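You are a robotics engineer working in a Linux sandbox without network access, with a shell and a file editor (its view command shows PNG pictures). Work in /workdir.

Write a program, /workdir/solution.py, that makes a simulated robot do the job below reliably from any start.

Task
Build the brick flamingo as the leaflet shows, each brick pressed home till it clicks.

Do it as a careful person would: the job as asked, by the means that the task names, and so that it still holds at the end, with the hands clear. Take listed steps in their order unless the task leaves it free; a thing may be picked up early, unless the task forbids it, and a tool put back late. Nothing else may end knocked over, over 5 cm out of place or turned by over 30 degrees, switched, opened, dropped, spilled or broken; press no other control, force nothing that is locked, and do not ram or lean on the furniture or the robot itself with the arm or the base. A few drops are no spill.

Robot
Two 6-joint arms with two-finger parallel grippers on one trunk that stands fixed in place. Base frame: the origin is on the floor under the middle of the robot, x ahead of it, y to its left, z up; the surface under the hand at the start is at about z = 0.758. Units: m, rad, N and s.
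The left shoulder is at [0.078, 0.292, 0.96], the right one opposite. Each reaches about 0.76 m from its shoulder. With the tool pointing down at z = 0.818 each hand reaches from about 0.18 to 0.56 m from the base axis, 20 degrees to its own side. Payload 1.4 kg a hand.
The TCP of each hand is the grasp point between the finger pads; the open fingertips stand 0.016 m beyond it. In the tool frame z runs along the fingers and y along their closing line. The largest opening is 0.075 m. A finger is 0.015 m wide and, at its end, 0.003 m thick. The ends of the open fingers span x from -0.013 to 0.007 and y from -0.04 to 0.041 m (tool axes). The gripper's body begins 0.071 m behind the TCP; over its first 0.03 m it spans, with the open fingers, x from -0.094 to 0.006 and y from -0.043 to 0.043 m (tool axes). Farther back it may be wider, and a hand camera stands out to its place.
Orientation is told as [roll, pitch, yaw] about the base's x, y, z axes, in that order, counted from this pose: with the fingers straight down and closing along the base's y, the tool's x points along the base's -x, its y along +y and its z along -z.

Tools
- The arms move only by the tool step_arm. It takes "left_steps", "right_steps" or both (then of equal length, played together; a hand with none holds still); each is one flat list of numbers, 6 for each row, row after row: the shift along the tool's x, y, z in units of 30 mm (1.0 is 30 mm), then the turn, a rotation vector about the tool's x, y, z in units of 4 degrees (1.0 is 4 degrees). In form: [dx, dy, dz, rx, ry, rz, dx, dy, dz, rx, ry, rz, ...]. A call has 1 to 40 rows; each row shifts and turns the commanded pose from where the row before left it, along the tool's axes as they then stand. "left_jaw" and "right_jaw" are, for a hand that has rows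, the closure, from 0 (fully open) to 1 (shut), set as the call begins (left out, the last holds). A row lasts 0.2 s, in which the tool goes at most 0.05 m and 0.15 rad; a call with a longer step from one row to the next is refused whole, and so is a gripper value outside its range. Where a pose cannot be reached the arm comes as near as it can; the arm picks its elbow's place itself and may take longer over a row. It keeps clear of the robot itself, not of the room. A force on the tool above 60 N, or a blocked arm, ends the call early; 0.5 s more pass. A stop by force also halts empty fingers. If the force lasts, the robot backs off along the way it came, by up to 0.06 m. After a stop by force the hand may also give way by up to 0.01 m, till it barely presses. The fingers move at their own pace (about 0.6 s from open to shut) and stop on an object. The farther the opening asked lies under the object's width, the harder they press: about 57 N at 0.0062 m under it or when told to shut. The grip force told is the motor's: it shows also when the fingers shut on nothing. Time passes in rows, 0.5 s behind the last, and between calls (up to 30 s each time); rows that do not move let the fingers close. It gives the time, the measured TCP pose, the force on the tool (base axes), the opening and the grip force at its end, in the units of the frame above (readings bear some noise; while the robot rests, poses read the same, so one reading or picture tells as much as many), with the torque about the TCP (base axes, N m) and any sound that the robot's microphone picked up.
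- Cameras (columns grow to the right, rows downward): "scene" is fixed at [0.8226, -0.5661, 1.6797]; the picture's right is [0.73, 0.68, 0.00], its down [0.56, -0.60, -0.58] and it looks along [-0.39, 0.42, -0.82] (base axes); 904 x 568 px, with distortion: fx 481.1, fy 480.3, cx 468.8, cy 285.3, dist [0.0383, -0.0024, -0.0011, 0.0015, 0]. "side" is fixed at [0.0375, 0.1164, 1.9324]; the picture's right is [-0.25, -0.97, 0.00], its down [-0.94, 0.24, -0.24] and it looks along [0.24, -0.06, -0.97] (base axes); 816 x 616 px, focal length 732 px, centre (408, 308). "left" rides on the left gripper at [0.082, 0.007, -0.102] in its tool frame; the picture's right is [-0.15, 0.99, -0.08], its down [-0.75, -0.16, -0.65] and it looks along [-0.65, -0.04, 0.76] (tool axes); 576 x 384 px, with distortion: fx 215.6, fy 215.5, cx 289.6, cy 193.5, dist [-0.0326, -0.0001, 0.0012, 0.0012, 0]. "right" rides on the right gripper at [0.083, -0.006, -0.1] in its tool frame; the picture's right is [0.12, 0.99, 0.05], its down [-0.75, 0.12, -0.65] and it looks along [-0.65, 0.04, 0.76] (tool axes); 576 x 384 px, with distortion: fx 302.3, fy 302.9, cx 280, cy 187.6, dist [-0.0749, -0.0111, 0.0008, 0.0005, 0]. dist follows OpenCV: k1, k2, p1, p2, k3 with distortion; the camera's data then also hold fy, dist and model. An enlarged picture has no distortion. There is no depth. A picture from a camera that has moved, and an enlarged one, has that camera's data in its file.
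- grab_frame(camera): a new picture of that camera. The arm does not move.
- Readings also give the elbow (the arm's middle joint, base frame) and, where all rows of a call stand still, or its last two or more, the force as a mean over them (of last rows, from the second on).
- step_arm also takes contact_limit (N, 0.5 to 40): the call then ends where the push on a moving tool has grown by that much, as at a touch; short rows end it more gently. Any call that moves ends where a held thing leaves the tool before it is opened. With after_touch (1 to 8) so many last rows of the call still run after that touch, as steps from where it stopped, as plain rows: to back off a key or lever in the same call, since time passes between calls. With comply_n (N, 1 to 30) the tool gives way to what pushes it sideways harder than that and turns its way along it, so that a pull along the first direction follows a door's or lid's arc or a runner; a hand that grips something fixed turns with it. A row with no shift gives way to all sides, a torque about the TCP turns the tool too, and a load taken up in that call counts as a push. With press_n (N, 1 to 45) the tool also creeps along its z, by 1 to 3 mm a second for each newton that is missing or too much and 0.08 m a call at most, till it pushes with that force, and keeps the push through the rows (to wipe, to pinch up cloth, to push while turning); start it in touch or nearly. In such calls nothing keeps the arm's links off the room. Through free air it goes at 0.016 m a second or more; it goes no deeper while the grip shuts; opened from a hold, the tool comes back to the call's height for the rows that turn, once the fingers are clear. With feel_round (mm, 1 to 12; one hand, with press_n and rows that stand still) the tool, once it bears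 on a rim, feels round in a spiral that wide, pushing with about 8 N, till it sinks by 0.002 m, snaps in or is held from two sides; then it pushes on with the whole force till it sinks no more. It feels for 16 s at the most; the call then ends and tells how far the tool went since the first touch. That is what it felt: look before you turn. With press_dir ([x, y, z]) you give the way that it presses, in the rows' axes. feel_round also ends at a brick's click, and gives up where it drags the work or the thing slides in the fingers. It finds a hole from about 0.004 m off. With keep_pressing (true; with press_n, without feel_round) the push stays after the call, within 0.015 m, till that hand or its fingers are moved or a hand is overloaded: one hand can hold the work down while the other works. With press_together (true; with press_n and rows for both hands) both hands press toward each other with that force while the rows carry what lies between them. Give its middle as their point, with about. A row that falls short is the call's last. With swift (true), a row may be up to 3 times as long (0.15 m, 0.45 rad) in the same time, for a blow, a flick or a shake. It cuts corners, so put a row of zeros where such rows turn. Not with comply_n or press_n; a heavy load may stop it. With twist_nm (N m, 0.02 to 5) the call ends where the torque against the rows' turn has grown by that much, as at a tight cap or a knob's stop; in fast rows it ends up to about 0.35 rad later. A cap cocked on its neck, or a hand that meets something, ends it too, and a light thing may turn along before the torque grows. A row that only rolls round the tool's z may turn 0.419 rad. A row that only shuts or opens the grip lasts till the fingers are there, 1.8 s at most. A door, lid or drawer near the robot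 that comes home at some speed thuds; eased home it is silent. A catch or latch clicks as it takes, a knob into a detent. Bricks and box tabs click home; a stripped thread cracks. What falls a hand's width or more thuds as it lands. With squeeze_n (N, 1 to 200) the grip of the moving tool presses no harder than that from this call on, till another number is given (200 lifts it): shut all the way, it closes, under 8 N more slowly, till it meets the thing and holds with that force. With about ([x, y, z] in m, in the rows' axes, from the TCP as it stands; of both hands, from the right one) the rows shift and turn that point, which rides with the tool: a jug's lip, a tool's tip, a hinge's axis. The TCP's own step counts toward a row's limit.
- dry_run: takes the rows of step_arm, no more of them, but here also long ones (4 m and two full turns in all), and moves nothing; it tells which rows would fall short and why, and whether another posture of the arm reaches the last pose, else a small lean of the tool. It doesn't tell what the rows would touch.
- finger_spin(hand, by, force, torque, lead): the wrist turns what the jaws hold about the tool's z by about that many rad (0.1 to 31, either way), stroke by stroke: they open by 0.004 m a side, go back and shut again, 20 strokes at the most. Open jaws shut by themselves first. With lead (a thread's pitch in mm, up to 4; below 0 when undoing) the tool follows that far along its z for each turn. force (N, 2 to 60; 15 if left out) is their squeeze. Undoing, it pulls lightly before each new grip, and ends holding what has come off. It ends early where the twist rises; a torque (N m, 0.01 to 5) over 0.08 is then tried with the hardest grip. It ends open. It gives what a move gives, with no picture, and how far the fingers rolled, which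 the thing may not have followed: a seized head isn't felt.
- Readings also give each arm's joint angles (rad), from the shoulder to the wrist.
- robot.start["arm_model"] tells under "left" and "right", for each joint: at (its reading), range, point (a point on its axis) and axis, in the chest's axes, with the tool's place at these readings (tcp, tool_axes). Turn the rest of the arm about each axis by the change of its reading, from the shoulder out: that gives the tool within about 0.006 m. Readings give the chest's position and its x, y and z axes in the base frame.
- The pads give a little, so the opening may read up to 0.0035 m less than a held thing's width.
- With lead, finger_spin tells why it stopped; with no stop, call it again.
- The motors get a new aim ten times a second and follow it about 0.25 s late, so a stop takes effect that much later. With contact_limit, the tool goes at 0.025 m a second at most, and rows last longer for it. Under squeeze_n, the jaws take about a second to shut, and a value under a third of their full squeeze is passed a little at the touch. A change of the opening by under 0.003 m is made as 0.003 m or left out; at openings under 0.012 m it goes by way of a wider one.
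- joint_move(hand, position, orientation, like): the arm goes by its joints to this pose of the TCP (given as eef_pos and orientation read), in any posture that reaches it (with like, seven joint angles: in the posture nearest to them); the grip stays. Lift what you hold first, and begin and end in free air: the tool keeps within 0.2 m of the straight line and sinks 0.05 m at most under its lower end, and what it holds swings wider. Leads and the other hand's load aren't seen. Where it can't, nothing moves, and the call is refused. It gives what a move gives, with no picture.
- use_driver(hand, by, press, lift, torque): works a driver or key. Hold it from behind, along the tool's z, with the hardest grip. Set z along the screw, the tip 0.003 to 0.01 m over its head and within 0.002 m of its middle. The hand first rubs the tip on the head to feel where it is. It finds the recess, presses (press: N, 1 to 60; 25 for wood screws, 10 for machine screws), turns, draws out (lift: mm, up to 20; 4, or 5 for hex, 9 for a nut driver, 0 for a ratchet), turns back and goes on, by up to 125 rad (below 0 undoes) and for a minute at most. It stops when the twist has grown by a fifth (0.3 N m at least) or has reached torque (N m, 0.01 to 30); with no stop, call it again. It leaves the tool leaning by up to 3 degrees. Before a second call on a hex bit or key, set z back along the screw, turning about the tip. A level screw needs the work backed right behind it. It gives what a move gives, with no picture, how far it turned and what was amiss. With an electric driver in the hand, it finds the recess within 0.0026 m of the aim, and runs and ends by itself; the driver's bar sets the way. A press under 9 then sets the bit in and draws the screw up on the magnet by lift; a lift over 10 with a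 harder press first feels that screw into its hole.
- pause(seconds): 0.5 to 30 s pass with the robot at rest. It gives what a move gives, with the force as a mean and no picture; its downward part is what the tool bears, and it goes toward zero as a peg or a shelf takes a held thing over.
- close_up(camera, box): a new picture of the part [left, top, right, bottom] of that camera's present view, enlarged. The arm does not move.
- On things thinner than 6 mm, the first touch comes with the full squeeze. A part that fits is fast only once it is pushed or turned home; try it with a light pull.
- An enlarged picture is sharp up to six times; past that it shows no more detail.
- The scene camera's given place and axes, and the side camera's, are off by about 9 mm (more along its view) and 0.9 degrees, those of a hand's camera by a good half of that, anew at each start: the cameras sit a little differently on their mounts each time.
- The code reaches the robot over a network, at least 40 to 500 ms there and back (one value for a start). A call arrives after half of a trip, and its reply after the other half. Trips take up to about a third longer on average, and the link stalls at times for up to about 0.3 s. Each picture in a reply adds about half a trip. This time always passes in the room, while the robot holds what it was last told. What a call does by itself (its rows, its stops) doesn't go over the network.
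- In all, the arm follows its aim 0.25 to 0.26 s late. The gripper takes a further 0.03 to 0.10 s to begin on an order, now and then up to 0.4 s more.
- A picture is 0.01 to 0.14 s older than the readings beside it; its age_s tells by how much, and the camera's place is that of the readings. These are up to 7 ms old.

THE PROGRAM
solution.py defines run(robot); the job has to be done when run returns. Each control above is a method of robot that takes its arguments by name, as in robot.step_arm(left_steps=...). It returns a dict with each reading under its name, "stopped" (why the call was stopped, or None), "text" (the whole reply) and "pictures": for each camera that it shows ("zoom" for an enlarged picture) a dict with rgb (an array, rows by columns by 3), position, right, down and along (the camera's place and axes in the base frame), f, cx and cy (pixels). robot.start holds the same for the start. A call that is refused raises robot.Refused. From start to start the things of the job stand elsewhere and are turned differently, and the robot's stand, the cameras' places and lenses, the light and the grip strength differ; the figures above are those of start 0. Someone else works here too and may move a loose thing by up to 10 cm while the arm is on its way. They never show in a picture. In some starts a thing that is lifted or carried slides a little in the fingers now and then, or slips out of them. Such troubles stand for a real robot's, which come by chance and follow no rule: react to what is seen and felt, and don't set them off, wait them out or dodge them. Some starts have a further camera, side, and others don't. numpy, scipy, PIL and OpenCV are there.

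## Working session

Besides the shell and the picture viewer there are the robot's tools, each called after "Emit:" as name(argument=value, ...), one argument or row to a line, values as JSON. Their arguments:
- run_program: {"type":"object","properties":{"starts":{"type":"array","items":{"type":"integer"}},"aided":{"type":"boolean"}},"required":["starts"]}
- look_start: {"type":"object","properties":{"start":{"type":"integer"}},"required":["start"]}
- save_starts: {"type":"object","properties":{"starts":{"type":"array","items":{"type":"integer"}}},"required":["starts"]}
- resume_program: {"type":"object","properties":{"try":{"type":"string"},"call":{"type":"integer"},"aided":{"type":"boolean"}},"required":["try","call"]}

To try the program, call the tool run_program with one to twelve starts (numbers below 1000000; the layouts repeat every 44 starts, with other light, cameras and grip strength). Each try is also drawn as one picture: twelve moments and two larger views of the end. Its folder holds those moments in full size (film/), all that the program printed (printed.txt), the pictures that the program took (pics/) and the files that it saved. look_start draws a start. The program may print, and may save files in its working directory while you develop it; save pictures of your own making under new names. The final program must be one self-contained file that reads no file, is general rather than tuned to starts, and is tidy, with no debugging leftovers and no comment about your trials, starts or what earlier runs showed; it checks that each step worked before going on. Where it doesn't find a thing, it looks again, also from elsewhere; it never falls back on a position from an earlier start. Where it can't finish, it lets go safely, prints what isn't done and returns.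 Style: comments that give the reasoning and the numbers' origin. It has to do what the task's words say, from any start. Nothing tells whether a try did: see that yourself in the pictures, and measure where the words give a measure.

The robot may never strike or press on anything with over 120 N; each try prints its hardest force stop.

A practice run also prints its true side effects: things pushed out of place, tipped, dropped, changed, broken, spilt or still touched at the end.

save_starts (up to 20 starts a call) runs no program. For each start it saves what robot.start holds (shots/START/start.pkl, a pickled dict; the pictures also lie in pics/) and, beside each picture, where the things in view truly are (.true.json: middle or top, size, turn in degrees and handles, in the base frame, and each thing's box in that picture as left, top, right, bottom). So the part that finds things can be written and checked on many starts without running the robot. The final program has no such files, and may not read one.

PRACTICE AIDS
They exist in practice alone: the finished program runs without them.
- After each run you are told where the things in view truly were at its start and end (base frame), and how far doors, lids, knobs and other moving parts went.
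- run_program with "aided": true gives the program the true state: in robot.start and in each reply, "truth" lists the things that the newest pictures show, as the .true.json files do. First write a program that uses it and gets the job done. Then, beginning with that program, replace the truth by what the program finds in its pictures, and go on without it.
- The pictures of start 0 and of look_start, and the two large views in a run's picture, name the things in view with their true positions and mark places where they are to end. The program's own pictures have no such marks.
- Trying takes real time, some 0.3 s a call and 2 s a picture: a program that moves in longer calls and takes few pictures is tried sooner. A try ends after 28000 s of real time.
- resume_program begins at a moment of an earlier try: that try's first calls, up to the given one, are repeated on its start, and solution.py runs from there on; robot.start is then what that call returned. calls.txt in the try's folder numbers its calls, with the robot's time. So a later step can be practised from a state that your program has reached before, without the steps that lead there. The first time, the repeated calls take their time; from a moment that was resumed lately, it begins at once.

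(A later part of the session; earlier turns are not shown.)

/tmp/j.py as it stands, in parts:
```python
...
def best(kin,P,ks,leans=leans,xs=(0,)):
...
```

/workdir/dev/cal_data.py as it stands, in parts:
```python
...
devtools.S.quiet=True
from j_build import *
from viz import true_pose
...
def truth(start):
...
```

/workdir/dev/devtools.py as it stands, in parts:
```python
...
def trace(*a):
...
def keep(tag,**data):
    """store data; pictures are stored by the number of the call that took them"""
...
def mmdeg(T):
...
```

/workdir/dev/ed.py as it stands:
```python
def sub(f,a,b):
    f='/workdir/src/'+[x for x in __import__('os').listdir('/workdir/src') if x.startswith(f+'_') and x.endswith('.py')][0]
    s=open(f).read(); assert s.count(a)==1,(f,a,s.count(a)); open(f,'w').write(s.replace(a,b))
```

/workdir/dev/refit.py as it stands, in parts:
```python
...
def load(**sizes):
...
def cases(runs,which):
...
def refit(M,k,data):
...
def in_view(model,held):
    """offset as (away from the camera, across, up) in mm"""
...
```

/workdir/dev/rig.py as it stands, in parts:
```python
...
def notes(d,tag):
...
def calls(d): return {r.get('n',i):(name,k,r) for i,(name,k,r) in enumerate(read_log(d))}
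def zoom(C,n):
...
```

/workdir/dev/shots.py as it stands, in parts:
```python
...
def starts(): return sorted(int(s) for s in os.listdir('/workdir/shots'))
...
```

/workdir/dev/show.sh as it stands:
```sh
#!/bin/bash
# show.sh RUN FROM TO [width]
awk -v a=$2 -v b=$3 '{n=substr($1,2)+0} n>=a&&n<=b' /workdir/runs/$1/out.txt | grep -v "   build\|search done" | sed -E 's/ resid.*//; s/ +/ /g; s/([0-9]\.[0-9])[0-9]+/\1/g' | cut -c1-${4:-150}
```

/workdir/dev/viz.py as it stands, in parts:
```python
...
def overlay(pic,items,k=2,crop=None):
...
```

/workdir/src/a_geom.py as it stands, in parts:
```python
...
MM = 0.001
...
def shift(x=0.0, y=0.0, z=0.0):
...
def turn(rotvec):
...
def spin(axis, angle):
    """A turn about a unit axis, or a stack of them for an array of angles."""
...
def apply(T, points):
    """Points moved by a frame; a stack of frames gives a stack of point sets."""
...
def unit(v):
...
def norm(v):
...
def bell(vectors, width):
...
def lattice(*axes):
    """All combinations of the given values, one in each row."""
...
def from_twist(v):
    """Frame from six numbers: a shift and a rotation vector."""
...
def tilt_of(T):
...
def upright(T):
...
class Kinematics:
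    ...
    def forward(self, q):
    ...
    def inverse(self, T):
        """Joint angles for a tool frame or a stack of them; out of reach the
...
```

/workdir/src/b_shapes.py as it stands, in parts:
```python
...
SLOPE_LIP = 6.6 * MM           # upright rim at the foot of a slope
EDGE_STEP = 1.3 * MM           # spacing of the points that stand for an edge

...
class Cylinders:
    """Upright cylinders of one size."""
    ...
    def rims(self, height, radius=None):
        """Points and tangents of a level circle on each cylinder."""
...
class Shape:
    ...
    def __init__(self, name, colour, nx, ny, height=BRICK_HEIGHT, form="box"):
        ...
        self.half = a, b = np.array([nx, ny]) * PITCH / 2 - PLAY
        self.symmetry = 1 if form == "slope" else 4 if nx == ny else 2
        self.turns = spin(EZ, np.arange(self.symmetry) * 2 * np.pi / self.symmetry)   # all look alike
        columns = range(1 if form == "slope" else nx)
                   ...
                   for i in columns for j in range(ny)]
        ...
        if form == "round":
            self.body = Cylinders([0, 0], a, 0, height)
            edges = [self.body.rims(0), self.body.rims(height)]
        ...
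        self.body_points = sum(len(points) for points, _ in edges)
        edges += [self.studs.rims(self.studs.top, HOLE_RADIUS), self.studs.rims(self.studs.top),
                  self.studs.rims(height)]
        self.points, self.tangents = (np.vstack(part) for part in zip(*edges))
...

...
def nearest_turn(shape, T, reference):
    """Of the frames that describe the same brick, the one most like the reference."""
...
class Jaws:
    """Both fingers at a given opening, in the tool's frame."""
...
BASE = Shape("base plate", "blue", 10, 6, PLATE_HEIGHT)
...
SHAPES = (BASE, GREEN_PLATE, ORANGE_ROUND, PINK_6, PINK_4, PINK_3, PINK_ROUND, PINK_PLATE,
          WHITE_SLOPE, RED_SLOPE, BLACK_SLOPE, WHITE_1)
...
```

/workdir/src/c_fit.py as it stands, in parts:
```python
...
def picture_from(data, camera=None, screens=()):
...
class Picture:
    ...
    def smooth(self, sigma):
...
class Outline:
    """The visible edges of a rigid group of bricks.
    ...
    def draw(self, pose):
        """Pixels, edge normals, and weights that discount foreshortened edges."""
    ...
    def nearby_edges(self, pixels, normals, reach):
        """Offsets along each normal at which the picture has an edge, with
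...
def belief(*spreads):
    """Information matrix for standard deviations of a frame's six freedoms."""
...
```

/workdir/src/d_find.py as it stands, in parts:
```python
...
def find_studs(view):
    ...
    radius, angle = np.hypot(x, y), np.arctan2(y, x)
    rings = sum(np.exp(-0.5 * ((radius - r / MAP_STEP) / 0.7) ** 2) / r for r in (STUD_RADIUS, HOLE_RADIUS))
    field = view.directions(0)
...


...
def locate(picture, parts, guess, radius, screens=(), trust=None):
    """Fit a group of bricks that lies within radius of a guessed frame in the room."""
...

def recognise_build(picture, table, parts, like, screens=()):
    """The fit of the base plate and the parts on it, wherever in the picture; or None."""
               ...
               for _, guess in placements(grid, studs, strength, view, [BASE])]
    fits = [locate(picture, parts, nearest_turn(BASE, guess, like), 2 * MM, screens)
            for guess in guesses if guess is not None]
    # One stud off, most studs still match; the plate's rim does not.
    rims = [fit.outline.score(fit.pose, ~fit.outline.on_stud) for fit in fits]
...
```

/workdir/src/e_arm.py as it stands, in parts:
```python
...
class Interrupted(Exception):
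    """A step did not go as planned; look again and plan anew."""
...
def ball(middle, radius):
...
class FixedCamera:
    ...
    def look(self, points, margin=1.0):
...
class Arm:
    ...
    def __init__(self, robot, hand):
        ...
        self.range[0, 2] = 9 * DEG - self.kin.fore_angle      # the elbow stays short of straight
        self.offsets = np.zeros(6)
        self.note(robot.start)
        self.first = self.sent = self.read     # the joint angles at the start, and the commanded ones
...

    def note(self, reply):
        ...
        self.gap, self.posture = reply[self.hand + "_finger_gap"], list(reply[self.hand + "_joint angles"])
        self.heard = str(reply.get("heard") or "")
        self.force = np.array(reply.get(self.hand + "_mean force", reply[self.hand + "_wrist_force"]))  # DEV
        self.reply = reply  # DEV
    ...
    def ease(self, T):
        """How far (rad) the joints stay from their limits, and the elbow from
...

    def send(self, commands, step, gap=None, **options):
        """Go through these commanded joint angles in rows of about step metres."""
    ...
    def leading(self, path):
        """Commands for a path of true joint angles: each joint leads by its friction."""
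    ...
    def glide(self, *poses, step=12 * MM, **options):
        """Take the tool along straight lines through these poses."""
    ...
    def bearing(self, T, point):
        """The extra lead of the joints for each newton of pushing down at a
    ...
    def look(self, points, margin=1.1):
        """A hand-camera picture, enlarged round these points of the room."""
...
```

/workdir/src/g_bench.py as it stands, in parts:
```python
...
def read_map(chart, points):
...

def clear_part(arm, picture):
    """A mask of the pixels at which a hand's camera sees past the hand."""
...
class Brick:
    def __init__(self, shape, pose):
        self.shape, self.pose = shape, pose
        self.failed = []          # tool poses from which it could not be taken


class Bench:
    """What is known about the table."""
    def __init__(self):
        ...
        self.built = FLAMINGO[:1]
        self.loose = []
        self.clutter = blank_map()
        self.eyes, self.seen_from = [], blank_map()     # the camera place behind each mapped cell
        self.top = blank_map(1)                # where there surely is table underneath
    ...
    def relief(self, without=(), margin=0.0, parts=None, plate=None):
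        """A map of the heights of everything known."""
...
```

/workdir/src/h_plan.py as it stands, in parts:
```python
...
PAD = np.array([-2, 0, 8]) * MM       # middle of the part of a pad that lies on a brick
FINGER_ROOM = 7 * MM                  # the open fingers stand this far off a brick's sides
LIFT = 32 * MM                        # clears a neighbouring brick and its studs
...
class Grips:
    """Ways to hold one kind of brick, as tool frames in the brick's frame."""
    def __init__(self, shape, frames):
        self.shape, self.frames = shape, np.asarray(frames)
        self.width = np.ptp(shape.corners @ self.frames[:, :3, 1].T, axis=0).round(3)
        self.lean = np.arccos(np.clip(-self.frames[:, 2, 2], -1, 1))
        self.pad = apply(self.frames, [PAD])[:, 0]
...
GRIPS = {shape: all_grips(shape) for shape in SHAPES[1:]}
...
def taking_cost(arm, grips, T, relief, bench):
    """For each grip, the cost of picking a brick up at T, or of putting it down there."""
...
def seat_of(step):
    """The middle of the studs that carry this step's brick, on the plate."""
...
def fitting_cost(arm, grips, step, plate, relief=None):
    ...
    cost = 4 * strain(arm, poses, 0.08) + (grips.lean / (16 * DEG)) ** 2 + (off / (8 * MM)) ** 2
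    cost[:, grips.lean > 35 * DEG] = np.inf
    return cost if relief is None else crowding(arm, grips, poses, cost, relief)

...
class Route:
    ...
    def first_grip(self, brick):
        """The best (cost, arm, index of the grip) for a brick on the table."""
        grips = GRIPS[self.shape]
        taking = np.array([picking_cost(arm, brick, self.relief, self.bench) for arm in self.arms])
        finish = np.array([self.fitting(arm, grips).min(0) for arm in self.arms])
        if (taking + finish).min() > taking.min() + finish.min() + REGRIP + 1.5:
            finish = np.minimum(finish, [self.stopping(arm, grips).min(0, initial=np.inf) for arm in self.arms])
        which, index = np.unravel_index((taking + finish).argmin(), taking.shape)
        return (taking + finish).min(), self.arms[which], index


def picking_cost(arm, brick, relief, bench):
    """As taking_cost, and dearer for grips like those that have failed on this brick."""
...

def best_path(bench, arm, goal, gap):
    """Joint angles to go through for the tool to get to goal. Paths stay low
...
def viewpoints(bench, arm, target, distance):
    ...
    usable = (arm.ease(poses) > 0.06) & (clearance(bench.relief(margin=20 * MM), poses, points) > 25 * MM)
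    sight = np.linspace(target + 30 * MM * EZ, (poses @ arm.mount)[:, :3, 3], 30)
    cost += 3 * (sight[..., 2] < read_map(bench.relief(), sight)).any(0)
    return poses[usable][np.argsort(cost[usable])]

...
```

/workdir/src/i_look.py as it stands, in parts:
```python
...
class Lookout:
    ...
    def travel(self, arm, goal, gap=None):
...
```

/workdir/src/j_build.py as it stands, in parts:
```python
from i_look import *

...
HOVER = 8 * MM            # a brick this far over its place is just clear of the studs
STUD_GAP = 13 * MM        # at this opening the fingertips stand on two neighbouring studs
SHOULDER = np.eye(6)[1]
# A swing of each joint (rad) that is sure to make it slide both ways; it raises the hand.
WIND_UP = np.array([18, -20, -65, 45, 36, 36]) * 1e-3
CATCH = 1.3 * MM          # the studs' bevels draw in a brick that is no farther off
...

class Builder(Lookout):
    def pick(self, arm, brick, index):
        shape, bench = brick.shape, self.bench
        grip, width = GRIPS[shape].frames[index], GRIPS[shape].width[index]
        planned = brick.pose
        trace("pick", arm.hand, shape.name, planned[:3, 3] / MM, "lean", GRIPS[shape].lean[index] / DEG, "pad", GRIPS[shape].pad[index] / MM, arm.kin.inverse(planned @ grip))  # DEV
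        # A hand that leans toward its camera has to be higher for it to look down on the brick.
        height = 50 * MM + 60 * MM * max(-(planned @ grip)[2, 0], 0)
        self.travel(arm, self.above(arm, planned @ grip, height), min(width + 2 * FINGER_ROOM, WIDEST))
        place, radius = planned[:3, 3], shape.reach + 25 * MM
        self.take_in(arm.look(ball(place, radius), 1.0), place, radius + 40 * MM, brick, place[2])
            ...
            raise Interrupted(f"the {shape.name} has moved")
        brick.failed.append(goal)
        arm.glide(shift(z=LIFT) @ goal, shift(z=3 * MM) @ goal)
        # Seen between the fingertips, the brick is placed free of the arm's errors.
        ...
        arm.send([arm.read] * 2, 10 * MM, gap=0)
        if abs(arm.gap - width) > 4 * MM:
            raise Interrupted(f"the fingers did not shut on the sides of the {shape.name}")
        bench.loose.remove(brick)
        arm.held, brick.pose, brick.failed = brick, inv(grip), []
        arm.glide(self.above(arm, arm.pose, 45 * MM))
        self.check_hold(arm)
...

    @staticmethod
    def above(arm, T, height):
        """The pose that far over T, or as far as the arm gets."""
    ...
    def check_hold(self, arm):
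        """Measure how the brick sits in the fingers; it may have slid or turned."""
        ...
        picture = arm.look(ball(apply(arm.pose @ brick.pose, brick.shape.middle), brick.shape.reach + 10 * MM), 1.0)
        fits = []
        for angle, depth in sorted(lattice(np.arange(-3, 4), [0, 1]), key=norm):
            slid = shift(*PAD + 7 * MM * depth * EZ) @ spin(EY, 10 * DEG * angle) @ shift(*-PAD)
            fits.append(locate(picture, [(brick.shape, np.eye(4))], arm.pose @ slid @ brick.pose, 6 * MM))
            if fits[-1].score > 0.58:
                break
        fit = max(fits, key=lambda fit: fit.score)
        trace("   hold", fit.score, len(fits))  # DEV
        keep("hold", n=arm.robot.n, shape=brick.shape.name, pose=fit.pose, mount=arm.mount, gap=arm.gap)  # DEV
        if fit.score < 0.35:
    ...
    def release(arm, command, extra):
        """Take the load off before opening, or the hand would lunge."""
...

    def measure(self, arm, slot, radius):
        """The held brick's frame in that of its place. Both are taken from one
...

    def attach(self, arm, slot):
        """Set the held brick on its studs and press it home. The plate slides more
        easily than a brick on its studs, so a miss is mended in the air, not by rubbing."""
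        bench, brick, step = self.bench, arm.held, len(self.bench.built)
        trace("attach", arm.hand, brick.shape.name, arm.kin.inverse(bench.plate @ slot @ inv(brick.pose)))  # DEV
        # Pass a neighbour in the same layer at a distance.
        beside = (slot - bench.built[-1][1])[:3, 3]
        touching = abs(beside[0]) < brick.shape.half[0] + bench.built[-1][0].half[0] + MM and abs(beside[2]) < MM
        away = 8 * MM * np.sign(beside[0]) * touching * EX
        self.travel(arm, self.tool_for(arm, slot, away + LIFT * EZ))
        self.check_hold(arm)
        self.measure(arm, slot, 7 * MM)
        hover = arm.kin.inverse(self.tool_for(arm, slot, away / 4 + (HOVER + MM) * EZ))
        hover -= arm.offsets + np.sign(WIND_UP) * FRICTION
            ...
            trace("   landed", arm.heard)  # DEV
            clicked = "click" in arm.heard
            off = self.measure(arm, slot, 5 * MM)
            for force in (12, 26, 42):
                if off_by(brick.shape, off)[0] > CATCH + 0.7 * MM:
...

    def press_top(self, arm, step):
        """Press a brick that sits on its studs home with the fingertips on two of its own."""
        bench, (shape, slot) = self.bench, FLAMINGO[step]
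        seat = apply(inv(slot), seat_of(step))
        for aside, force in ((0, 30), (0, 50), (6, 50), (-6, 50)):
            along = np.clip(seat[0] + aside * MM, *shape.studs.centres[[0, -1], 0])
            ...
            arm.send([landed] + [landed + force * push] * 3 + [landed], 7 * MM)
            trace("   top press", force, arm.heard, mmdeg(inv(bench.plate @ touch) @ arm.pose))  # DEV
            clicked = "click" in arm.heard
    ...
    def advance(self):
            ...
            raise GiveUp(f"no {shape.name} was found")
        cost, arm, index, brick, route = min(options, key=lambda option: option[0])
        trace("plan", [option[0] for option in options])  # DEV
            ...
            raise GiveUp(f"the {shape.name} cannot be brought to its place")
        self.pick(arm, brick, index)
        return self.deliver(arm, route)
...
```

View /tmp/a.png

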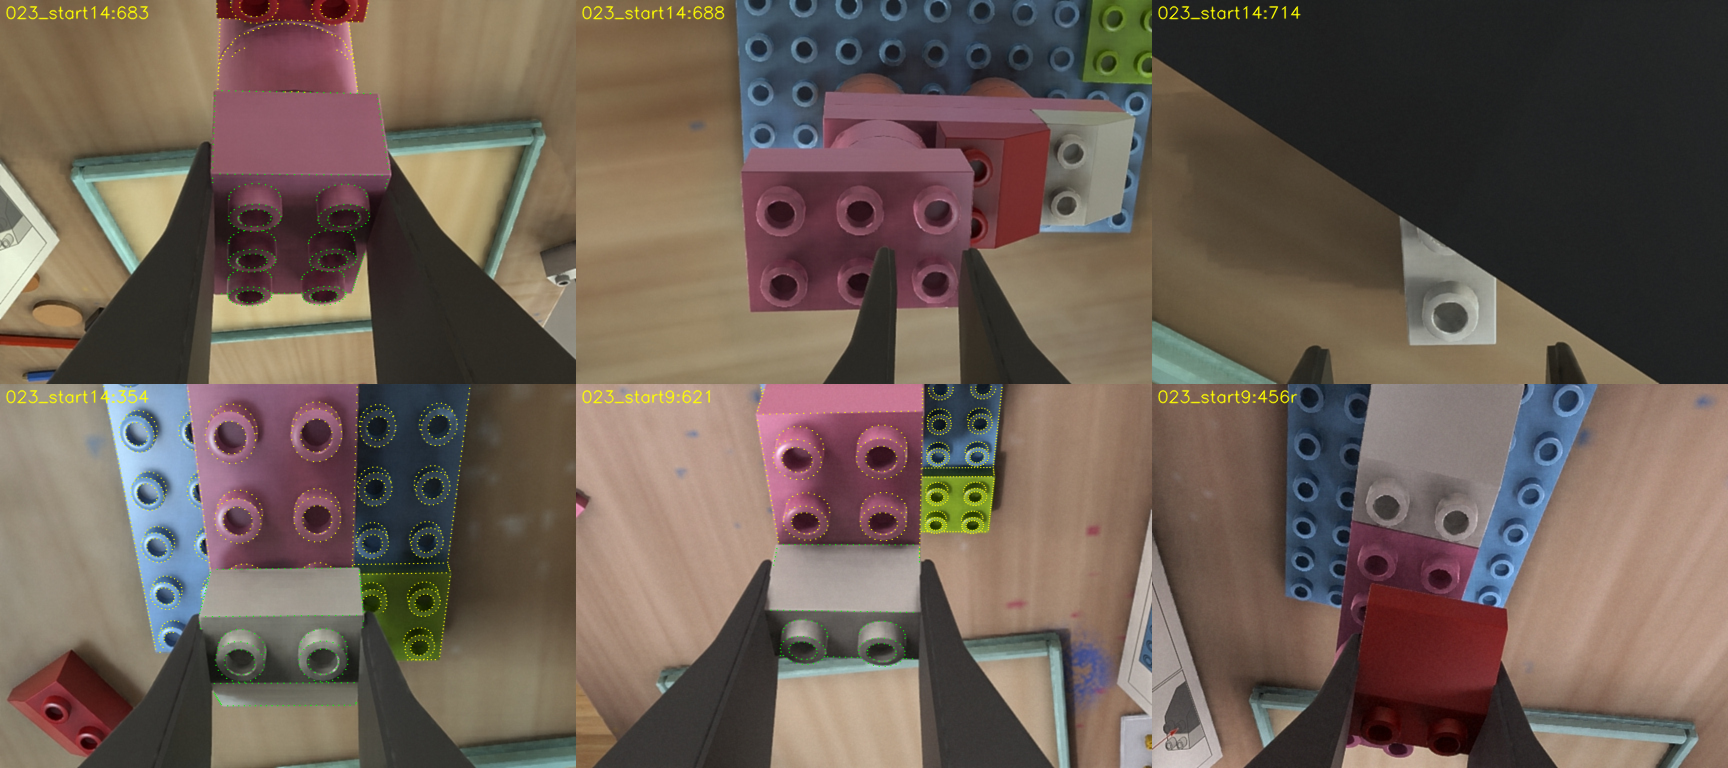

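```bash
cd /workdir && python3 - <<'E'
import sys; sys.path.insert(0,'dev')
from viz import *
ims=[]
for run,names in(('023_start14',['white slope','pink 2x3 brick']),('023_start13',['orange round brick','red slope'])):
    C=calls(run)
    for nm in names:
        k=[k for k in notes(run,'hold') if k['shape']==nm][-1]; sh={s.name:s for s in SHAPES}[nm]
        pic=picture_from(zoom(C,k['n']),None,[(Jaws(k['gap']),inv(k['mount']))])
        ims.append(overlay(pic,[(Outline(pic,[(sh,np.eye(4))],k['pose']),k['pose'])],4,560))
cv2.imwrite('/tmp/a.png',np.vstack([np.hstack(ims[:2]),np.hstack(ims[2:])]))
E
```

```text
(no output)
```

View /tmp/a.png

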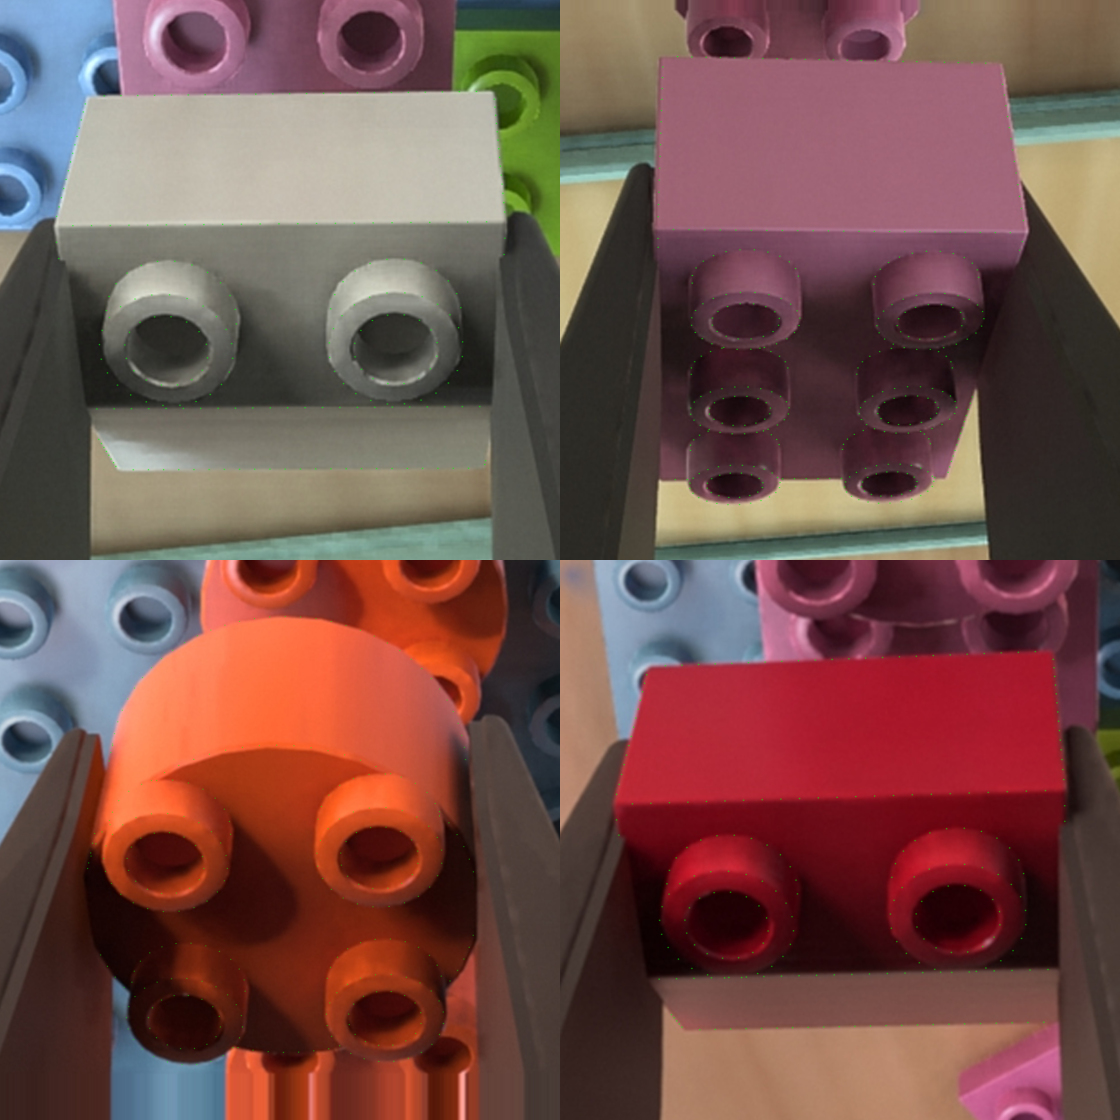

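```bash
cd /workdir && cat > dev/geomcal.py <<'E'
import sys,glob; sys.path.insert(0,'/workdir/dev')
from viz import *
S={s.name:s for s in SHAPES}
names=['box x','box y','round r','slope back','slope front','slope y','sole z','ridge x','lip z','hole r','hole z','rim r','rim z','foot r']
def fields(sh,P,on):
    D=np.zeros((len(P),len(names),3)); a,b=sh.half; body=~on; e=1e-5
    sx=np.sign(P[:,0])*(np.abs(np.abs(P[:,0])-a)<e)*body; sy=np.sign(P[:,1])*(np.abs(np.abs(P[:,1])-b)<e)*body
    if sh.form=='box': D[:,0,0]=sx; D[:,1,1]=sy
    elif sh.form=='round': D[:,2]=unit(P*[1,1,0])*body[:,None]
    else:
        D[:,3,0]=np.minimum(sx,0); D[:,4,0]=np.maximum(sx,0); D[:,5,1]=sy
        D[:,7,0]=body*(np.abs(P[:,0])<e)*(P[:,2]>e); D[:,8,2]=body*(P[:,2]>SLOPE_LIP-e)*np.clip(P[:,0]/a,0,1)
    D[:,6,2]=body*(P[:,2]<e)
    c=sh.studs.centres[np.linalg.norm(P[:,None,:2]-sh.studs.centres,axis=2).argmin(1)]; d=np.c_[P[:,:2]-c,0*P[:,2]]; r=np.linalg.norm(d,axis=1); d=unit(d)
    hole=on&(r<3.6*MM); foot=on&(P[:,2]<sh.height+MM); rim=on&~hole&~foot
    D[:,9]=d*hole[:,None]; D[:,10,2]=hole; D[:,11]=d*rim[:,None]; D[:,12,2]=rim; D[:,13]=d*foot[:,None]
    return D
data=[]
for d in sorted(sum((glob.glob(f'/workdir/runs/{a}*') for a in sys.argv[1:]),[])):
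    run=d.split('/')[-1]; C=calls(run)
    for k in notes(run,'hold'):
        pic=picture_from(zoom(C,k['n']),None,[(Jaws(k['gap']),inv(k['mount']))]); sh=S[k['shape']]
        o=Outline(pic,[(sh,np.eye(4))],k['pose']); pic.smooth(.7); pic.rgb=None
        data.append([sh,o,k['pose'],o.points.copy(),fields(sh,o.points,o.on_stud),k['pose']])
g=np.zeros(len(names))
for width in(2,1.5,1.5,1,1,1,1,1,1,1,1,1):
    H=np.eye(len(names))/MM**2; b=np.zeros(len(names)); back=[]
    for it in data:
        sh,o,pose,P,D,_=it; o.points=P+np.einsum('nkj,k->nj',D,g)
        px,nm,w=o.draw(pose); off,st=o.nearby_edges(px,nm,5); X=apply(pose,o.points)
        push=np.c_[nm,-(nm*X[:,:2]).sum(1)/X[:,2]]*o.picture.f/X[:,2:]@pose[:3,:3]
        J=np.c_[push,np.cross(o.points,push)]; G=np.einsum('nkj,nj->nk',D,push)
        ch=st*np.exp(-.5*(off/width)**2); ch/=ch.sum(1,keepdims=True)+.15; W=w*ch.sum(1); r=w*(ch*off).sum(1)
        A=inv(J.T@(J*W[:,None])); B=J.T@(G*W[:,None])
        H+=G.T@(G*W[:,None])-B.T@A@B; b+=G.T@r-B.T@A@J.T@r; back.append((A,B,J.T@r))
    dg=np.linalg.solve(H,b); g+=dg
    for it,(A,B,p) in zip(data,back): it[2]=it[2]@from_twist(A@(p-B@dg))
print(dict(zip(names,(g/MM).round(2))))
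for nm in S:
    e=[(norm(it[2][:3,3])-norm(it[5][:3,3]))/MM for it in data if it[0].name==nm]
    if e: print(nm,len(e),np.round([np.mean(e),np.std(e)],2))
E
python3 dev/geomcal.py 023 | sed 's/np.float64//g'
```

```text
{'box x': (0.21), 'box y': (0.2), 'round r': (-0.02), 'slope back': (0.18), 'slope front': (0.21), 'slope y': (0.22), 'sole z': (0.14), 'ridge x': (0.05), 'lip z': (0.54), 'hole r': (0.19), 'hole z': (-0.12), 'rim r': (-0.04), 'rim z': (-0.34), 'foot r': (0.14)}
green 2x2 plate 8 [-0.61  0.27]
orange round brick 33 [-0.78  0.41]
pink 2x6 brick 6 [0.21 0.08]
pink 2x4 brick 6 [-0.36  0.14]
pink 2x3 brick 8 [-0.21  0.56]
pink round brick 14 [-0.95  0.19]
white slope 8 [1.26 0.56]
red slope 12 [0.57 1.02]
white 1x2 brick 8 [-0.71  0.57]
```

```bash
cd /workdir && cp src/b_shapes.py /tmp/b_old.py && python3 - <<'E'
import sys; sys.path.insert(0,'/workdir/dev')
from ed import sub
s=open('/workdir/src/b_shapes.py').read()
a=s.index('PLAY = '); b=s.index('EDGE_STEP = ')
s=s[:a]+'''PLAY = 0.3 * MM                # a brick's side stands this far inside its grid cell
ROUND_RADIUS = 15.5 * MM
STUD_HEIGHT = 4.2 * MM
STUD_RADIUS = 4.8 * MM
STUD_BEVEL = 0.2 * MM
HOLE_RADIUS = 3.1 * MM
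SLOPE_LIP = 7.1 * MM           # upright rim at the foot of a slope
'''+s[b:]
open('/workdir/src/b_shapes.py','w').write(s)
sub('b','Cylinders([0, 0], a, 0, height)','Cylinders([0, 0], ROUND_RADIUS, 0, height)')
sub('b','''self.studs.rims(self.studs.top, HOLE_RADIUS), self.studs.rims(self.studs.top),
                  self.studs.rims(height)]''','''self.studs.rims(height), self.studs.rims(self.studs.top, HOLE_RADIUS),
                  self.studs.rims(self.studs.top - STUD_BEVEL, STUD_RADIUS - STUD_BEVEL)]''')
sub('d','for r in (STUD_RADIUS, HOLE_RADIUS))','\n                for r in (STUD_RADIUS - STUD_BEVEL, HOLE_RADIUS - STUD_BEVEL))')
E
sed -i 's/ \/ r $/ \/ r/' src/d_find.py
cat > /tmp/rf.py <<'E'
import sys; sys.path.insert(0,'/workdir/dev')
from refit import *
import collections
M=load(); R=collections.defaultdict(list)
for run,kind,k,data in cases(sys.argv[1:],('home',)):
    _,h,m=refit(M,k,data); R[k['step']].append(np.r_[in_view(k['model'],k['held'])[[0,2]],in_view(m.pose,h.pose)])
for s in sorted(R): print(s,' | '.join('%4.1f %4.1f > %4.1f %4.1f %4.1f'%tuple(r) for r in R[s]))
E
python3 /tmp/rf.py 023_start9 023_start13 023_start14 023_start25
```

```text
1 -0.1  0.2 > -0.1 -0.1  0.0 |  0.6 -0.7 > -0.2 -0.1  0.3 |  0.1 -0.0 > -0.2  0.0  0.3 |  0.4 -0.4 > -0.0  0.1 -0.1
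2 -0.1  0.2 > -0.5  0.2  0.6 |  0.1 -0.0 > -0.4 -0.1  0.3 | -0.1  0.1 > -0.3 -0.0  0.1 |  0.2 -0.3 > -0.3 -0.1  0.1
3  0.4 -0.5 > -0.3 -0.1  0.1 |  0.1 -0.3 > -0.5 -0.0  0.5 |  0.2 -0.3 > -0.5 -0.0  0.3 |  0.1 -0.1 > -0.3 -0.1  0.1
4 -1.0  0.9 > -1.4 -0.1  1.2 | -0.9  0.5 > -1.5 -0.0  1.1 | -1.0  1.1 > -1.3  0.2  1.2
5 -0.7  0.5 > -1.3  0.1  1.1 | -0.8  0.6 > -1.5  0.0  1.2 | -0.7  0.4 > -1.5  0.1  1.2
6 -0.3 -0.0 > -0.2  0.2  0.2 | -0.4  0.3 > -0.5 -0.0  0.5 | -0.3  0.1 > -0.2  0.1  0.1
7 -0.7  1.2 > -0.1 -0.2 -0.0 | -0.5  1.1 > -0.2  0.0  0.4 | -0.5  1.0 > -0.0 -0.1 -0.3
8  0.2 -0.3 > -0.0 -0.1 -0.0 | -0.7  0.8 > -0.7 -0.0  1.0 |  0.4 -0.3 > -0.2  0.0  0.1
9 -0.0 -0.2 > -0.5  0.2  0.6 | -0.0 -0.1 > -0.7 -0.1  0.5 | -0.0  0.0 > -0.7 -0.0  0.7
10  0.7 -0.3 >  0.1 -0.1 -0.2 |  0.1  0.6 > -0.8  0.1  1.0 |  0.3  0.3 > -0.4 -0.1  0.5
11 -0.6  0.4 > -1.3 -0.0  1.2 | -0.7  0.5 > -1.4 -0.1  1.3 | -0.1 -0.1 > -1.2  0.1  1.3
12 -0.1 -0.1 > -0.1 -0.1  0.1 | -1.0  1.1 > -0.2 -0.1  0.4 | -1.9  1.7 > -2.2 -0.0  2.1
```

```bash
cd /workdir && python3 - <<'E'
import sys; sys.path.insert(0,'/workdir/dev')
from ed import sub
sub('b','Cylinders([0, 0], ROUND_RADIUS, 0, height)','Cylinders([0, 0], a, 0, height)')
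sub('b','ROUND_RADIUS = 15.5 * MM\n','')
E
cat > /tmp/reach.py <<'E'
import sys; sys.path.insert(0,'/workdir/dev')
from cal_data import *
import shots
class R: pass
seen={}
for s in shots.starts(): seen.setdefault(s%44,s)
for l,s in sorted(seen.items()):
    r=R(); r.start=shots.load(s); arms=[Arm(r,h) for h in('left','right')]; tr=truth(s)
    b=Bench(); b.plate=[T for sh,T in tr if sh is BASE][0]; b.table=b.plate[2,3]; b.fixed=[BEAM]
    b.loose=[Brick(sh,T) for sh,T in tr if sh is not BASE]
    for br in b.loose:
        rel=b.relief(without=[br]); rel0=b.relief(without=b.loose)
        c=[min(taking_cost(a,GRIPS[br.shape],br.pose@spin(EZ,t*DEG),re,b).min() for a in arms for t in ts) for ts,re in(([0],rel),([0,-15,15,-30,30],rel),([0,-15,15,-30,30],rel0))]
        if c[0]>3.5: print(l,br.shape.name,br.pose[:3,3].round(3).tolist(),'r %.3f'%min(norm((br.pose[:3,3]-a.kin.base)[:2]) for a in arms),np.round(c,1))
E
python3 /tmp/reach.py
```

```text
3 white slope [0.614, 0.499, 0.756] r 0.589 [inf 1.8 1.6]
13 white 1x2 brick [0.181, 0.264, 0.763] r 0.126 [inf 0.7 0.7]
16 red slope [0.656, -0.299, 0.758] r 0.596 [inf  2.  2.]
20 red slope [0.653, -0.209, 0.763] r 0.600 [inf 2.5 2.5]
24 white slope [0.792, 0.186, 0.753] r 0.741 [inf inf inf]
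33 pink 2x6 brick [0.716, 0.311, 0.758] r 0.656 [inf 2.7 2.7]
```

```bash
cd /workdir && git init -q 2>/dev/null; cp -r src /tmp/src_023; mv src/j_build.py src/k_build.py; sed -i 's/from j_build/from k_build/' dev/*.py; cat > src/j_join.py <<'E'
from i_look import *


# ----------------------------------------------------------------------------
# Setting a held brick on its studs and pressing it home
# ----------------------------------------------------------------------------

HOVER = 8 * MM            # a brick this far over its place is just clear of the studs
CATCH = 0.8 * MM          # the studs' bevels draw in a brick that is no farther off ...
CAUGHT = 3.6 * MM         # ... and it then sinks below this height over its place
TOUCH = 3.0               # N; enough to rest on something
SWING, SHOULDER = np.eye(6)[:2]
# A swing of each joint (rad) that is sure to make it slide both ways; it raises the hand.
WIND_UP = np.array([18, -20, -65, 45, 36, 36]) * 1e-3
# Pushes (N), each with its place (mm) along the brick: a tight one is rocked
# home. Push fits take up to 38 N, and the robot stops by itself at 60.
PUSHES = (12, 0), (26, 0), (40, 0), (40, 5), (40, -5), (47, 0)


def off_by(shape, T):
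    """How far the worst corner of a brick is beside its place."""
    return np.linalg.norm((apply(T, shape.sole) - shape.sole)[:, :2], axis=1).max()


class Joining:
    """The loose plate slides more easily than a brick on its studs, so a miss
    can't be rubbed out. It is measured and mended in the air."""

    def __init__(self, bench, arm, slot):
        self.bench, self.arm, self.slot, self.shape = bench, arm, slot, arm.held.shape
        self.clicks = arm.clicks
        self.off = shift(z=LIFT)             # the brick's frame in that of its place
        self.level = bench.plate[2, 3]
        # A neighbour in the same layer is passed at a distance.
        last, beside = bench.built[-1][0], (slot - bench.built[-1][1])[:3, 3]
        touching = abs(beside[0]) < self.shape.half[0] + last.half[0] + 2 * MM and abs(beside[2]) < MM
        self.away = 10 * MM * np.sign(beside[0]) * touching * EX

    @property
    def clicked(self):
        return self.arm.clicks > self.clicks

    @property
    def caught(self):
        return self.off[2, 3] < CAUGHT and off_by(self.shape, self.off) < 3 * CATCH

    def tool_for(self, share, height):
        """The tool pose that holds the brick over its place, with a share of the distance to a neighbour."""
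        T = self.bench.plate @ shift(*share * self.away) @ self.slot @ inv(self.arm.held.pose)
        if self.arm.ease(shift(z=HOVER) @ T) < 0:
            raise Interrupted("the brick's place is out of reach with this grip")
        return self.arm.above(T, height)

    def measure(self, touching=False):
        """Take the brick and its place from one picture, so that the errors of
        the arm and of the camera's mount drop out."""
        bench, arm, shape = self.bench, self.arm, self.shape
        place, brick = bench.plate @ self.slot, arm.pose @ arm.held.pose
        # The plate at the tower's foot fixes the tower's distance best.
        picture = arm.look(np.vstack([ball(apply(brick, shape.middle), shape.reach + 5 * MM),
                                      ball(place[:3, 3], 35 * MM), ball(np.r_[place[:2, 3], self.level], 48 * MM)]), 1.0)
        parts = [(part, inv(self.slot) @ T) for part, T in bench.built]
        beside = [(part, inv(picture.camera) @ place @ T) for part, T in parts if T[2, 3] > -MM]
        held = locate(picture, [(shape, np.eye(4))], brick, 2 * MM, beside)
        # A brick that has caught may have lifted the model along, or set it down again.
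        guesses = place, brick @ inv(self.off), shift(z=self.level - bench.plate[2, 3]) @ place
        model = best_fit((locate(picture, parts, guess, radius, [(shape, held.pose)])
                          for radius in (6 * MM, 13 * MM) for guess in guesses), 0.7)
        if touching or (inv(model.pose) @ held.pose)[2, 3] < STUD_HEIGHT + 1.5 * MM:
            # Its lower rim now merges with the brick under it and would mislead.
            sight = np.r_[unit(inv(held.pose)[:3, 3]), 0, 0, 0] / (0.02 * MM)
            steady = locate(picture, [(shape, np.eye(4))], brick, 2 * MM, beside,
                            belief(2 * MM, 0.05 * DEG) + np.outer(sight, sight))
            held = steady if steady.score > held.score - 0.15 else held
        keep("measure", n=arm.robot.n, step=len(bench.built), slot=self.slot, held=held.pose, model=model.pose, mount=arm.mount, gap=arm.gap, camera=picture.camera)  # DEV
        trace("   measure", held.score, model.score, "off", mmdeg(inv(model.pose) @ held.pose), "slip", mmdeg(inv(arm.held.pose) @ arm.mount @ held.pose)[[0, 2, 4]], "place", mmdeg(inv(place) @ picture.camera @ model.pose)[[0, 1, 2, 5]], "F", arm.force[2])  # DEV
        if min(held.score, model.score) < 0.4:
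            raise Interrupted("the brick or the model is not where it was")
        arm.held.pose, self.off = arm.mount @ held.pose, inv(model.pose) @ held.pose
        bench.plate = upright(picture.camera @ model.pose) @ inv(self.slot)

    def line_up(self, command, aim):
        """Hover where the shoulder alone can lower the brick to the aim, as friction
        then keeps the other joints still, and lower it. Gives the command for that
        hover, and how far the brick landed from where it was expected.

        A small correction would be swallowed by friction or end in a jerk. So each
        one repeats the whole approach, on which the joints lag as they did before.
        """
        arm = self.arm
        low, side, top = arm.kin.inverse(np.array([self.tool_for(0, HOVER), self.tool_for(1, HOVER + 5 * MM),
                                                   self.tool_for(1, LIFT)]))
        approach = np.array([top + WIND_UP, top, side, low]) - low
        for attempt in range(14):
            clear = arm.joints - 0.008 * SHOULDER
            rise = arm.leading(clear + np.outer([0, 0.15, 1], top - low))
            arm.send(np.vstack([rise if self.off[2, 3] < 20 * MM else arm.sent, command + approach]), 7 * MM)
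            self.measure()
            if self.caught:
                return command, 0
            place = arm.pose @ arm.held.pose @ inv(self.off) @ shift(*aim)
            turns = np.linspace(-0.01, 0.06, 141)
            # The swing joint creeps on a little the way it came.
            postures = arm.joints - 0.0007 * SWING + np.outer(turns, SHOULDER)
            lowered = inv(place) @ arm.kin.forward(postures) @ arm.held.pose
            touch = np.abs(lowered[:, 2, 3] - STUD_HEIGHT).argmin()
            miss = off_by(self.shape, lowered[touch])
            trace("   hover", attempt, "miss", miss / MM, mmdeg(shift(*aim) @ lowered[touch]), "resid", (arm.read - command) * 1000)  # DEV
            if miss < CATCH * (0.9 + 0.08 * attempt) and tilt_of(lowered[touch]) < (1 + 0.1 * attempt) * DEG:
                arm.send([command + (turns[touch] + TOUCH * arm.bearing(arm.pose, place[:3, 3])) * SHOULDER], 3 * MM)
                trace("   landed")  # DEV
                self.measure(touching=True)
                return command, ((self.off - lowered[touch])[:3, 3] - aim) * [1, 1, 0]
            change = arm.kin.inverse(place @ shift(z=STUD_HEIGHT) @ inv(arm.held.pose)) - arm.joints
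            change += 0.0007 * SWING - SHOULDER * (HOVER - STUD_HEIGHT) / norm((place[:3, 3] - arm.kin.base)[:2])
            command = command + change * (1 if miss > 2.5 * MM else 0.7)
        raise Interrupted(f"the {self.shape.name} could not be lined up with its studs")

    def press(self):
        """Push ever harder till the brick clicks, as long as it may be on its studs."""
        arm, bench = self.arm, self.bench
        drop = self.off[2, 3] + bench.plate[2, 3] - self.level
        rest = arm.read + (arm.sent - arm.read).clip(-FRICTION, FRICTION)
        rest += arm.kin.inverse(shift(z=-drop) @ arm.pose) - arm.joints
        for force, aside in PUSHES:
            if self.clicked or not self.caught and (force > 30 or off_by(self.shape, self.off) > 2 * CATCH):
                break
            point = apply(bench.plate, seat_of(len(bench.built)) + aside * MM * EX)
            arm.send([rest + force * arm.bearing(arm.pose, point)] * 3 + [rest], 7 * MM)
            trace("   press", force, "click" * self.clicked)  # DEV
            self.measure(touching=True)
        return rest

    def run(self):
        """Gives the command that leaves the hand at the seated brick without a load."""
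        arm = self.arm
        self.measure()
        self.level = self.bench.plate[2, 3]
        command = arm.kin.inverse(self.tool_for(0.2, HOVER + MM)) - arm.offsets - np.sign(WIND_UP) * FRICTION
        # The pictures may err by some tenths of a millimetre; each miss tells where not to aim.
        aims = lattice(*[np.linspace(-2, 2, 21) * MM] * 2, [0])
        chance, drift = bell(aims, CATCH), 0
        for _ in range(8):
            command, slid = self.line_up(command, aims[chance.argmax()] - drift)
            drift = (drift + slid) / 2
            rest = self.press()
            if self.caught and (self.clicked or self.off[2, 3] < STUD_HEIGHT / 2):
                keep("home", n=arm.robot.n, clicked=self.clicked)  # DEV
                return rest
            chance *= 1 - 0.8 * bell(aims - self.off[:3, 3] * [1, 1, 0], CATCH)
        raise Interrupted(f"the {self.shape.name} did not go onto its studs")
E
python3 - <<'E'
import sys,re; sys.path.insert(0,'/workdir/dev')
from ed import sub
f='/workdir/src/k_build.py'; s=open(f).read()
s=s.replace('from i_look import','from j_join import')
s=s[:s.index('HOVER = ')]+'STUD_GAP = 13 * MM        # at this opening the fingertips stand on two neighbouring studs\n\n\n'+s[s.index('class Builder'):]
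s=s[:s.index('    def measure(')]+'''    def attach(self, arm, slot):
        bench, brick, step = self.bench, arm.held, len(self.bench.built)
        trace("attach", arm.hand, brick.shape.name, arm.kin.inverse(bench.plate @ slot @ inv(brick.pose)))  # DEV
        joining = Joining(bench, arm, slot)
        self.travel(arm, joining.tool_for(1, LIFT))
        self.check_hold(arm)
        self.release(arm, joining.run(), 5 * MM if brick.shape is GREEN_PLATE else 2 * FINGER_ROOM)
        arm.glide(arm.above(arm.pose, LIFT), step=8 * MM)
        bench.built = FLAMINGO[:step + 1]
        if not joining.clicked:
            self.press_top(arm, step)

'''+s[s.index('    def press_top('):]
s=s[:s.index('    @staticmethod\n    def above')]+s[s.index('    @staticmethod\n    def sight_brick'):]
s=s.replace('self.above(arm, ','arm.above(')
s=re.sub(r'(off_by\([^\n]*?\))\[0\]',r'\1',s)
open(f,'w').write(s)
sub('e','''    def send(self''','''    def above(self, T, height):
        """The pose that far over T, or as far as the arm gets."""
        poses = np.array([shift(z=z) @ T for z in np.linspace(height, 0, 12)])
        return poses[np.minimum(self.ease(poses), 0.01).argmax()]

    def send(self''')
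sub('e','''        self.heard = str(reply.get("heard") or "")
''','''        self.clicks += "click" in str(reply.get("heard"))
''')
sub('e','''        self.offsets = np.zeros(6)
''','''        self.offsets, self.clicks = np.zeros(6), 0
''')
sub('k','''trace("   top press", force, arm.heard,''','''trace("   top press", force, arm.clicks > clicks,''')
sub('k','''            clicked = "click" in arm.heard
            arm.glide(arm.above(arm.pose, LIFT), step=8 * MM)
            if clicked:''','''            arm.glide(arm.above(arm.pose, LIFT), step=8 * MM)
            if arm.clicks > clicks:''')
sub('k','''        seat = apply(inv(slot), seat_of(step))
        for aside, force in ((0, 30), (0, 50), (6, 50), (-6, 50)):''','''        seat, clicks = apply(inv(slot), seat_of(step)), arm.clicks
        for force, aside in PUSHES[1:]:''')
sub('d','''def recognise_build(''','''def best_fit(fits, enough):
    """The first of the fits that scores well enough, or else the best."""
    tried = []
    for fit in fits:
        tried.append(fit)
        if fit.score > enough:
            break
    return max(tried, key=lambda fit: fit.score)


def recognise_build(''')
sub('d','''    fits = [locate(picture, parts, nearest_turn(BASE, guess, like), 2 * MM, screens)
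            for guess in guesses if guess is not None]
''','''    fits = [locate(picture, parts, nearest_turn(BASE, guess, like) @ way, 2 * MM, screens)
            for guess in guesses if guess is not None for way in BASE.turns[:1 + (len(parts) > 2)]]
''')
sub('k','''        fits = []
        for angle, depth in sorted(lattice(np.arange(-3, 4), [0, 1]), key=norm):
            slid = shift(*PAD + 7 * MM * depth * EZ) @ spin(EY, 10 * DEG * angle) @ shift(*-PAD)
            fits.append(locate(picture, [(brick.shape, np.eye(4))], arm.pose @ slid @ brick.pose, 6 * MM))
            if fits[-1].score > 0.58:
                break
        fit = max(fits, key=lambda fit: fit.score)
        trace("   hold", fit.score, len(fits))  # DEV
''','''        slips = (shift(*PAD + 7 * MM * depth * EZ) @ turn([0, 10 * DEG * pitch, 12 * DEG * twist]) @ shift(*-PAD)
                 for pitch, depth, twist in sorted(lattice(range(-3, 4), [0, 1], range(-2, 3)), key=norm)
                 if not twist or not (pitch or depth))
        fit = best_fit((locate(picture, [(brick.shape, np.eye(4))], arm.pose @ slip @ brick.pose, 6 * MM)
                        for slip in slips), 0.62)
        trace("   hold", fit.score)  # DEV
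''')
# twisted grips, failed poses kept on the bench, line of sight
sub('g','''        self.shape, self.pose = shape, pose
        self.failed = []          # tool poses from which it could not be taken
''','''        self.shape, self.pose = shape, pose
''')
sub('g','''        self.loose = []
''','''        self.loose = []
        self.failed = []                       # tool poses at which no brick could be taken
''')
sub('g','''def clear_part(''','''def hidden(relief, eyes, target):
    """For each eye, whether something higher than a brick stands between it and the target."""
    sight = np.linspace(target + 30 * MM * EZ, eyes, 30)
    return (sight[..., 2] < read_map(relief, sight)).any(0)


def clear_part(''')
sub('h','''    sight = np.linspace(target + 30 * MM * EZ, (poses @ arm.mount)[:, :3, 3], 30)
    cost += 3 * (sight[..., 2] < read_map(bench.relief(), sight)).any(0)
''','''    cost += 3 * hidden(bench.relief(), (poses @ arm.mount)[:, :3, 3], target)
''')
sub('h','''        """The best (cost, arm, index of the grip) for a brick on the table."""
        grips = GRIPS[self.shape]
        taking = np.array([picking_cost(arm, brick, self.relief, self.bench) for arm in self.arms])
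''','''        """The best (cost, arm, grip, twist) for a brick on the table. Where the hand
        can't get square to the brick, it comes twisted and turns it as it shuts."""
        grips = GRIPS[self.shape]
        twists = np.array([0] if self.shape.form == "round" else [0, -14, 14, -28, 28]) * DEG
        taking = np.array([[picking_cost(arm, brick, twist, self.relief, self.bench) for arm in self.arms]
                           for twist in twists])
''')
sub('h','''        which, index = np.unravel_index((taking + finish).argmin(), taking.shape)
        return (taking + finish).min(), self.arms[which], index
''','''        twist, which, index = np.unravel_index((taking + finish).argmin(), taking.shape)
        return (taking + finish).min(), self.arms[which], grips.frames[index], twists[twist]
''')
s=open('/workdir/src/h_plan.py').read()
s=s[:s.index('def picking_cost')]+'''def approach_height(T):
    """A hand that leans toward its camera has to be higher for that to look down on the brick."""
    return 50 * MM + 60 * MM * np.maximum(-T[..., 2, 0], 0)


def picking_cost(arm, brick, twist, relief, bench):
    """As taking_cost, and dearer where the camera can't see the brick or a like grip has failed."""
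    grips = Grips(brick.shape, spin(EZ, twist) @ GRIPS[brick.shape].frames)
    poses = brick.pose @ grips.frames
    eyes = (poses @ arm.mount)[:, :3, 3] + np.outer(approach_height(poses), EZ)
    cost = taking_cost(arm, grips, brick.pose, relief, bench) + 5 * hidden(relief, eyes, brick.pose[:3, 3])
    for tried in bench.failed:
        cost += 3 * bell((poses - tried)[:, :3, 0], 0.4) * bell((poses - tried)[:, :3, 3], 30 * MM)
    return cost + 5.5 * np.sqrt(abs(twist) / (14 * DEG))


'''+s[s.index('def best_path'):]
open('/workdir/src/h_plan.py','w').write(s)
sub('h','''        self.width = np.ptp(shape.corners @ self.frames[:, :3, 1].T, axis=0).round(3)
''','''        across = np.abs(self.frames[:, :2, 1])
        self.twist = np.arcsin(across.min(1)) * (shape.form != "round")
        # A pad is about 30 mm long at a brick's top.
        self.width = (2 * shape.half[across.argmax(1)] + 30 * MM * np.tan(self.twist)).round(3)
''')
sub('h','''    cost[:, grips.lean > 35 * DEG] = np.inf
''','''    cost[:, (grips.lean > 35 * DEG) | (grips.twist > 5 * DEG)] = np.inf
''')
sub('k','''    def pick(self, arm, brick, index):
        shape, bench = brick.shape, self.bench
        grip, width = GRIPS[shape].frames[index], GRIPS[shape].width[index]
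        planned = brick.pose
        trace("pick", arm.hand, shape.name, planned[:3, 3] / MM, "lean", GRIPS[shape].lean[index] / DEG, "pad", GRIPS[shape].pad[index] / MM, arm.kin.inverse(planned @ grip))  # DEV
        # A hand that leans toward its camera has to be higher for it to look down on the brick.
        height = 50 * MM + 60 * MM * max(-(planned @ grip)[2, 0], 0)
        self.travel(arm, arm.above(planned @ grip, height), min(width + 2 * FINGER_ROOM, WIDEST))
''','''    def pick(self, arm, brick, square, twist):
        shape, bench, planned, grip = brick.shape, self.bench, brick.pose, spin(EZ, twist) @ square
        width, span = Grips(shape, [square, grip]).width
        trace("pick", arm.hand, shape.name, planned[:3, 3] / MM, "lean", Grips(shape, [grip]).lean / DEG, "twist", twist / DEG, "pad", Grips(shape, [grip]).pad[0] / MM, arm.kin.inverse(planned @ grip))  # DEV
        bench.failed.append(planned @ grip)
        self.travel(arm, arm.above(planned @ grip, approach_height(planned @ grip)), span + 2 * FINGER_ROOM)
''')
sub('k','''        brick.failed.append(goal)
''','')
sub('k','''        if abs(arm.gap - width) > 4 * MM:''','''        if not width - 4 * MM < arm.gap < span + 4 * MM:''')
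sub('k','''        arm.held, brick.pose, brick.failed = brick, inv(grip), []
''','''        bench.failed.pop()
        arm.held, brick.pose = brick, inv(square)
''')
sub('k','''        cost, arm, index, brick, route = min(''','''        cost, arm, grip, twist, brick, route = min(''')
sub('k','''self.pick(arm, brick, index)''','''self.pick(arm, brick, grip, twist)''')
E
dev/use.sh; cd src && python3 -c "
import sys; sys.path.insert(0,'../dev'); import k_build"; python3 -m pyflakes --version 2>/dev/null; grep -n "off_by" k_build.py
```

```text
24:        if off_by(shape, inv(planned) @ brick.pose) > 12 * MM or arm.ease(goal) < -0.02:
156:            if off_by(BASE, inv(planned) @ bench.plate) > 15 * MM:
```

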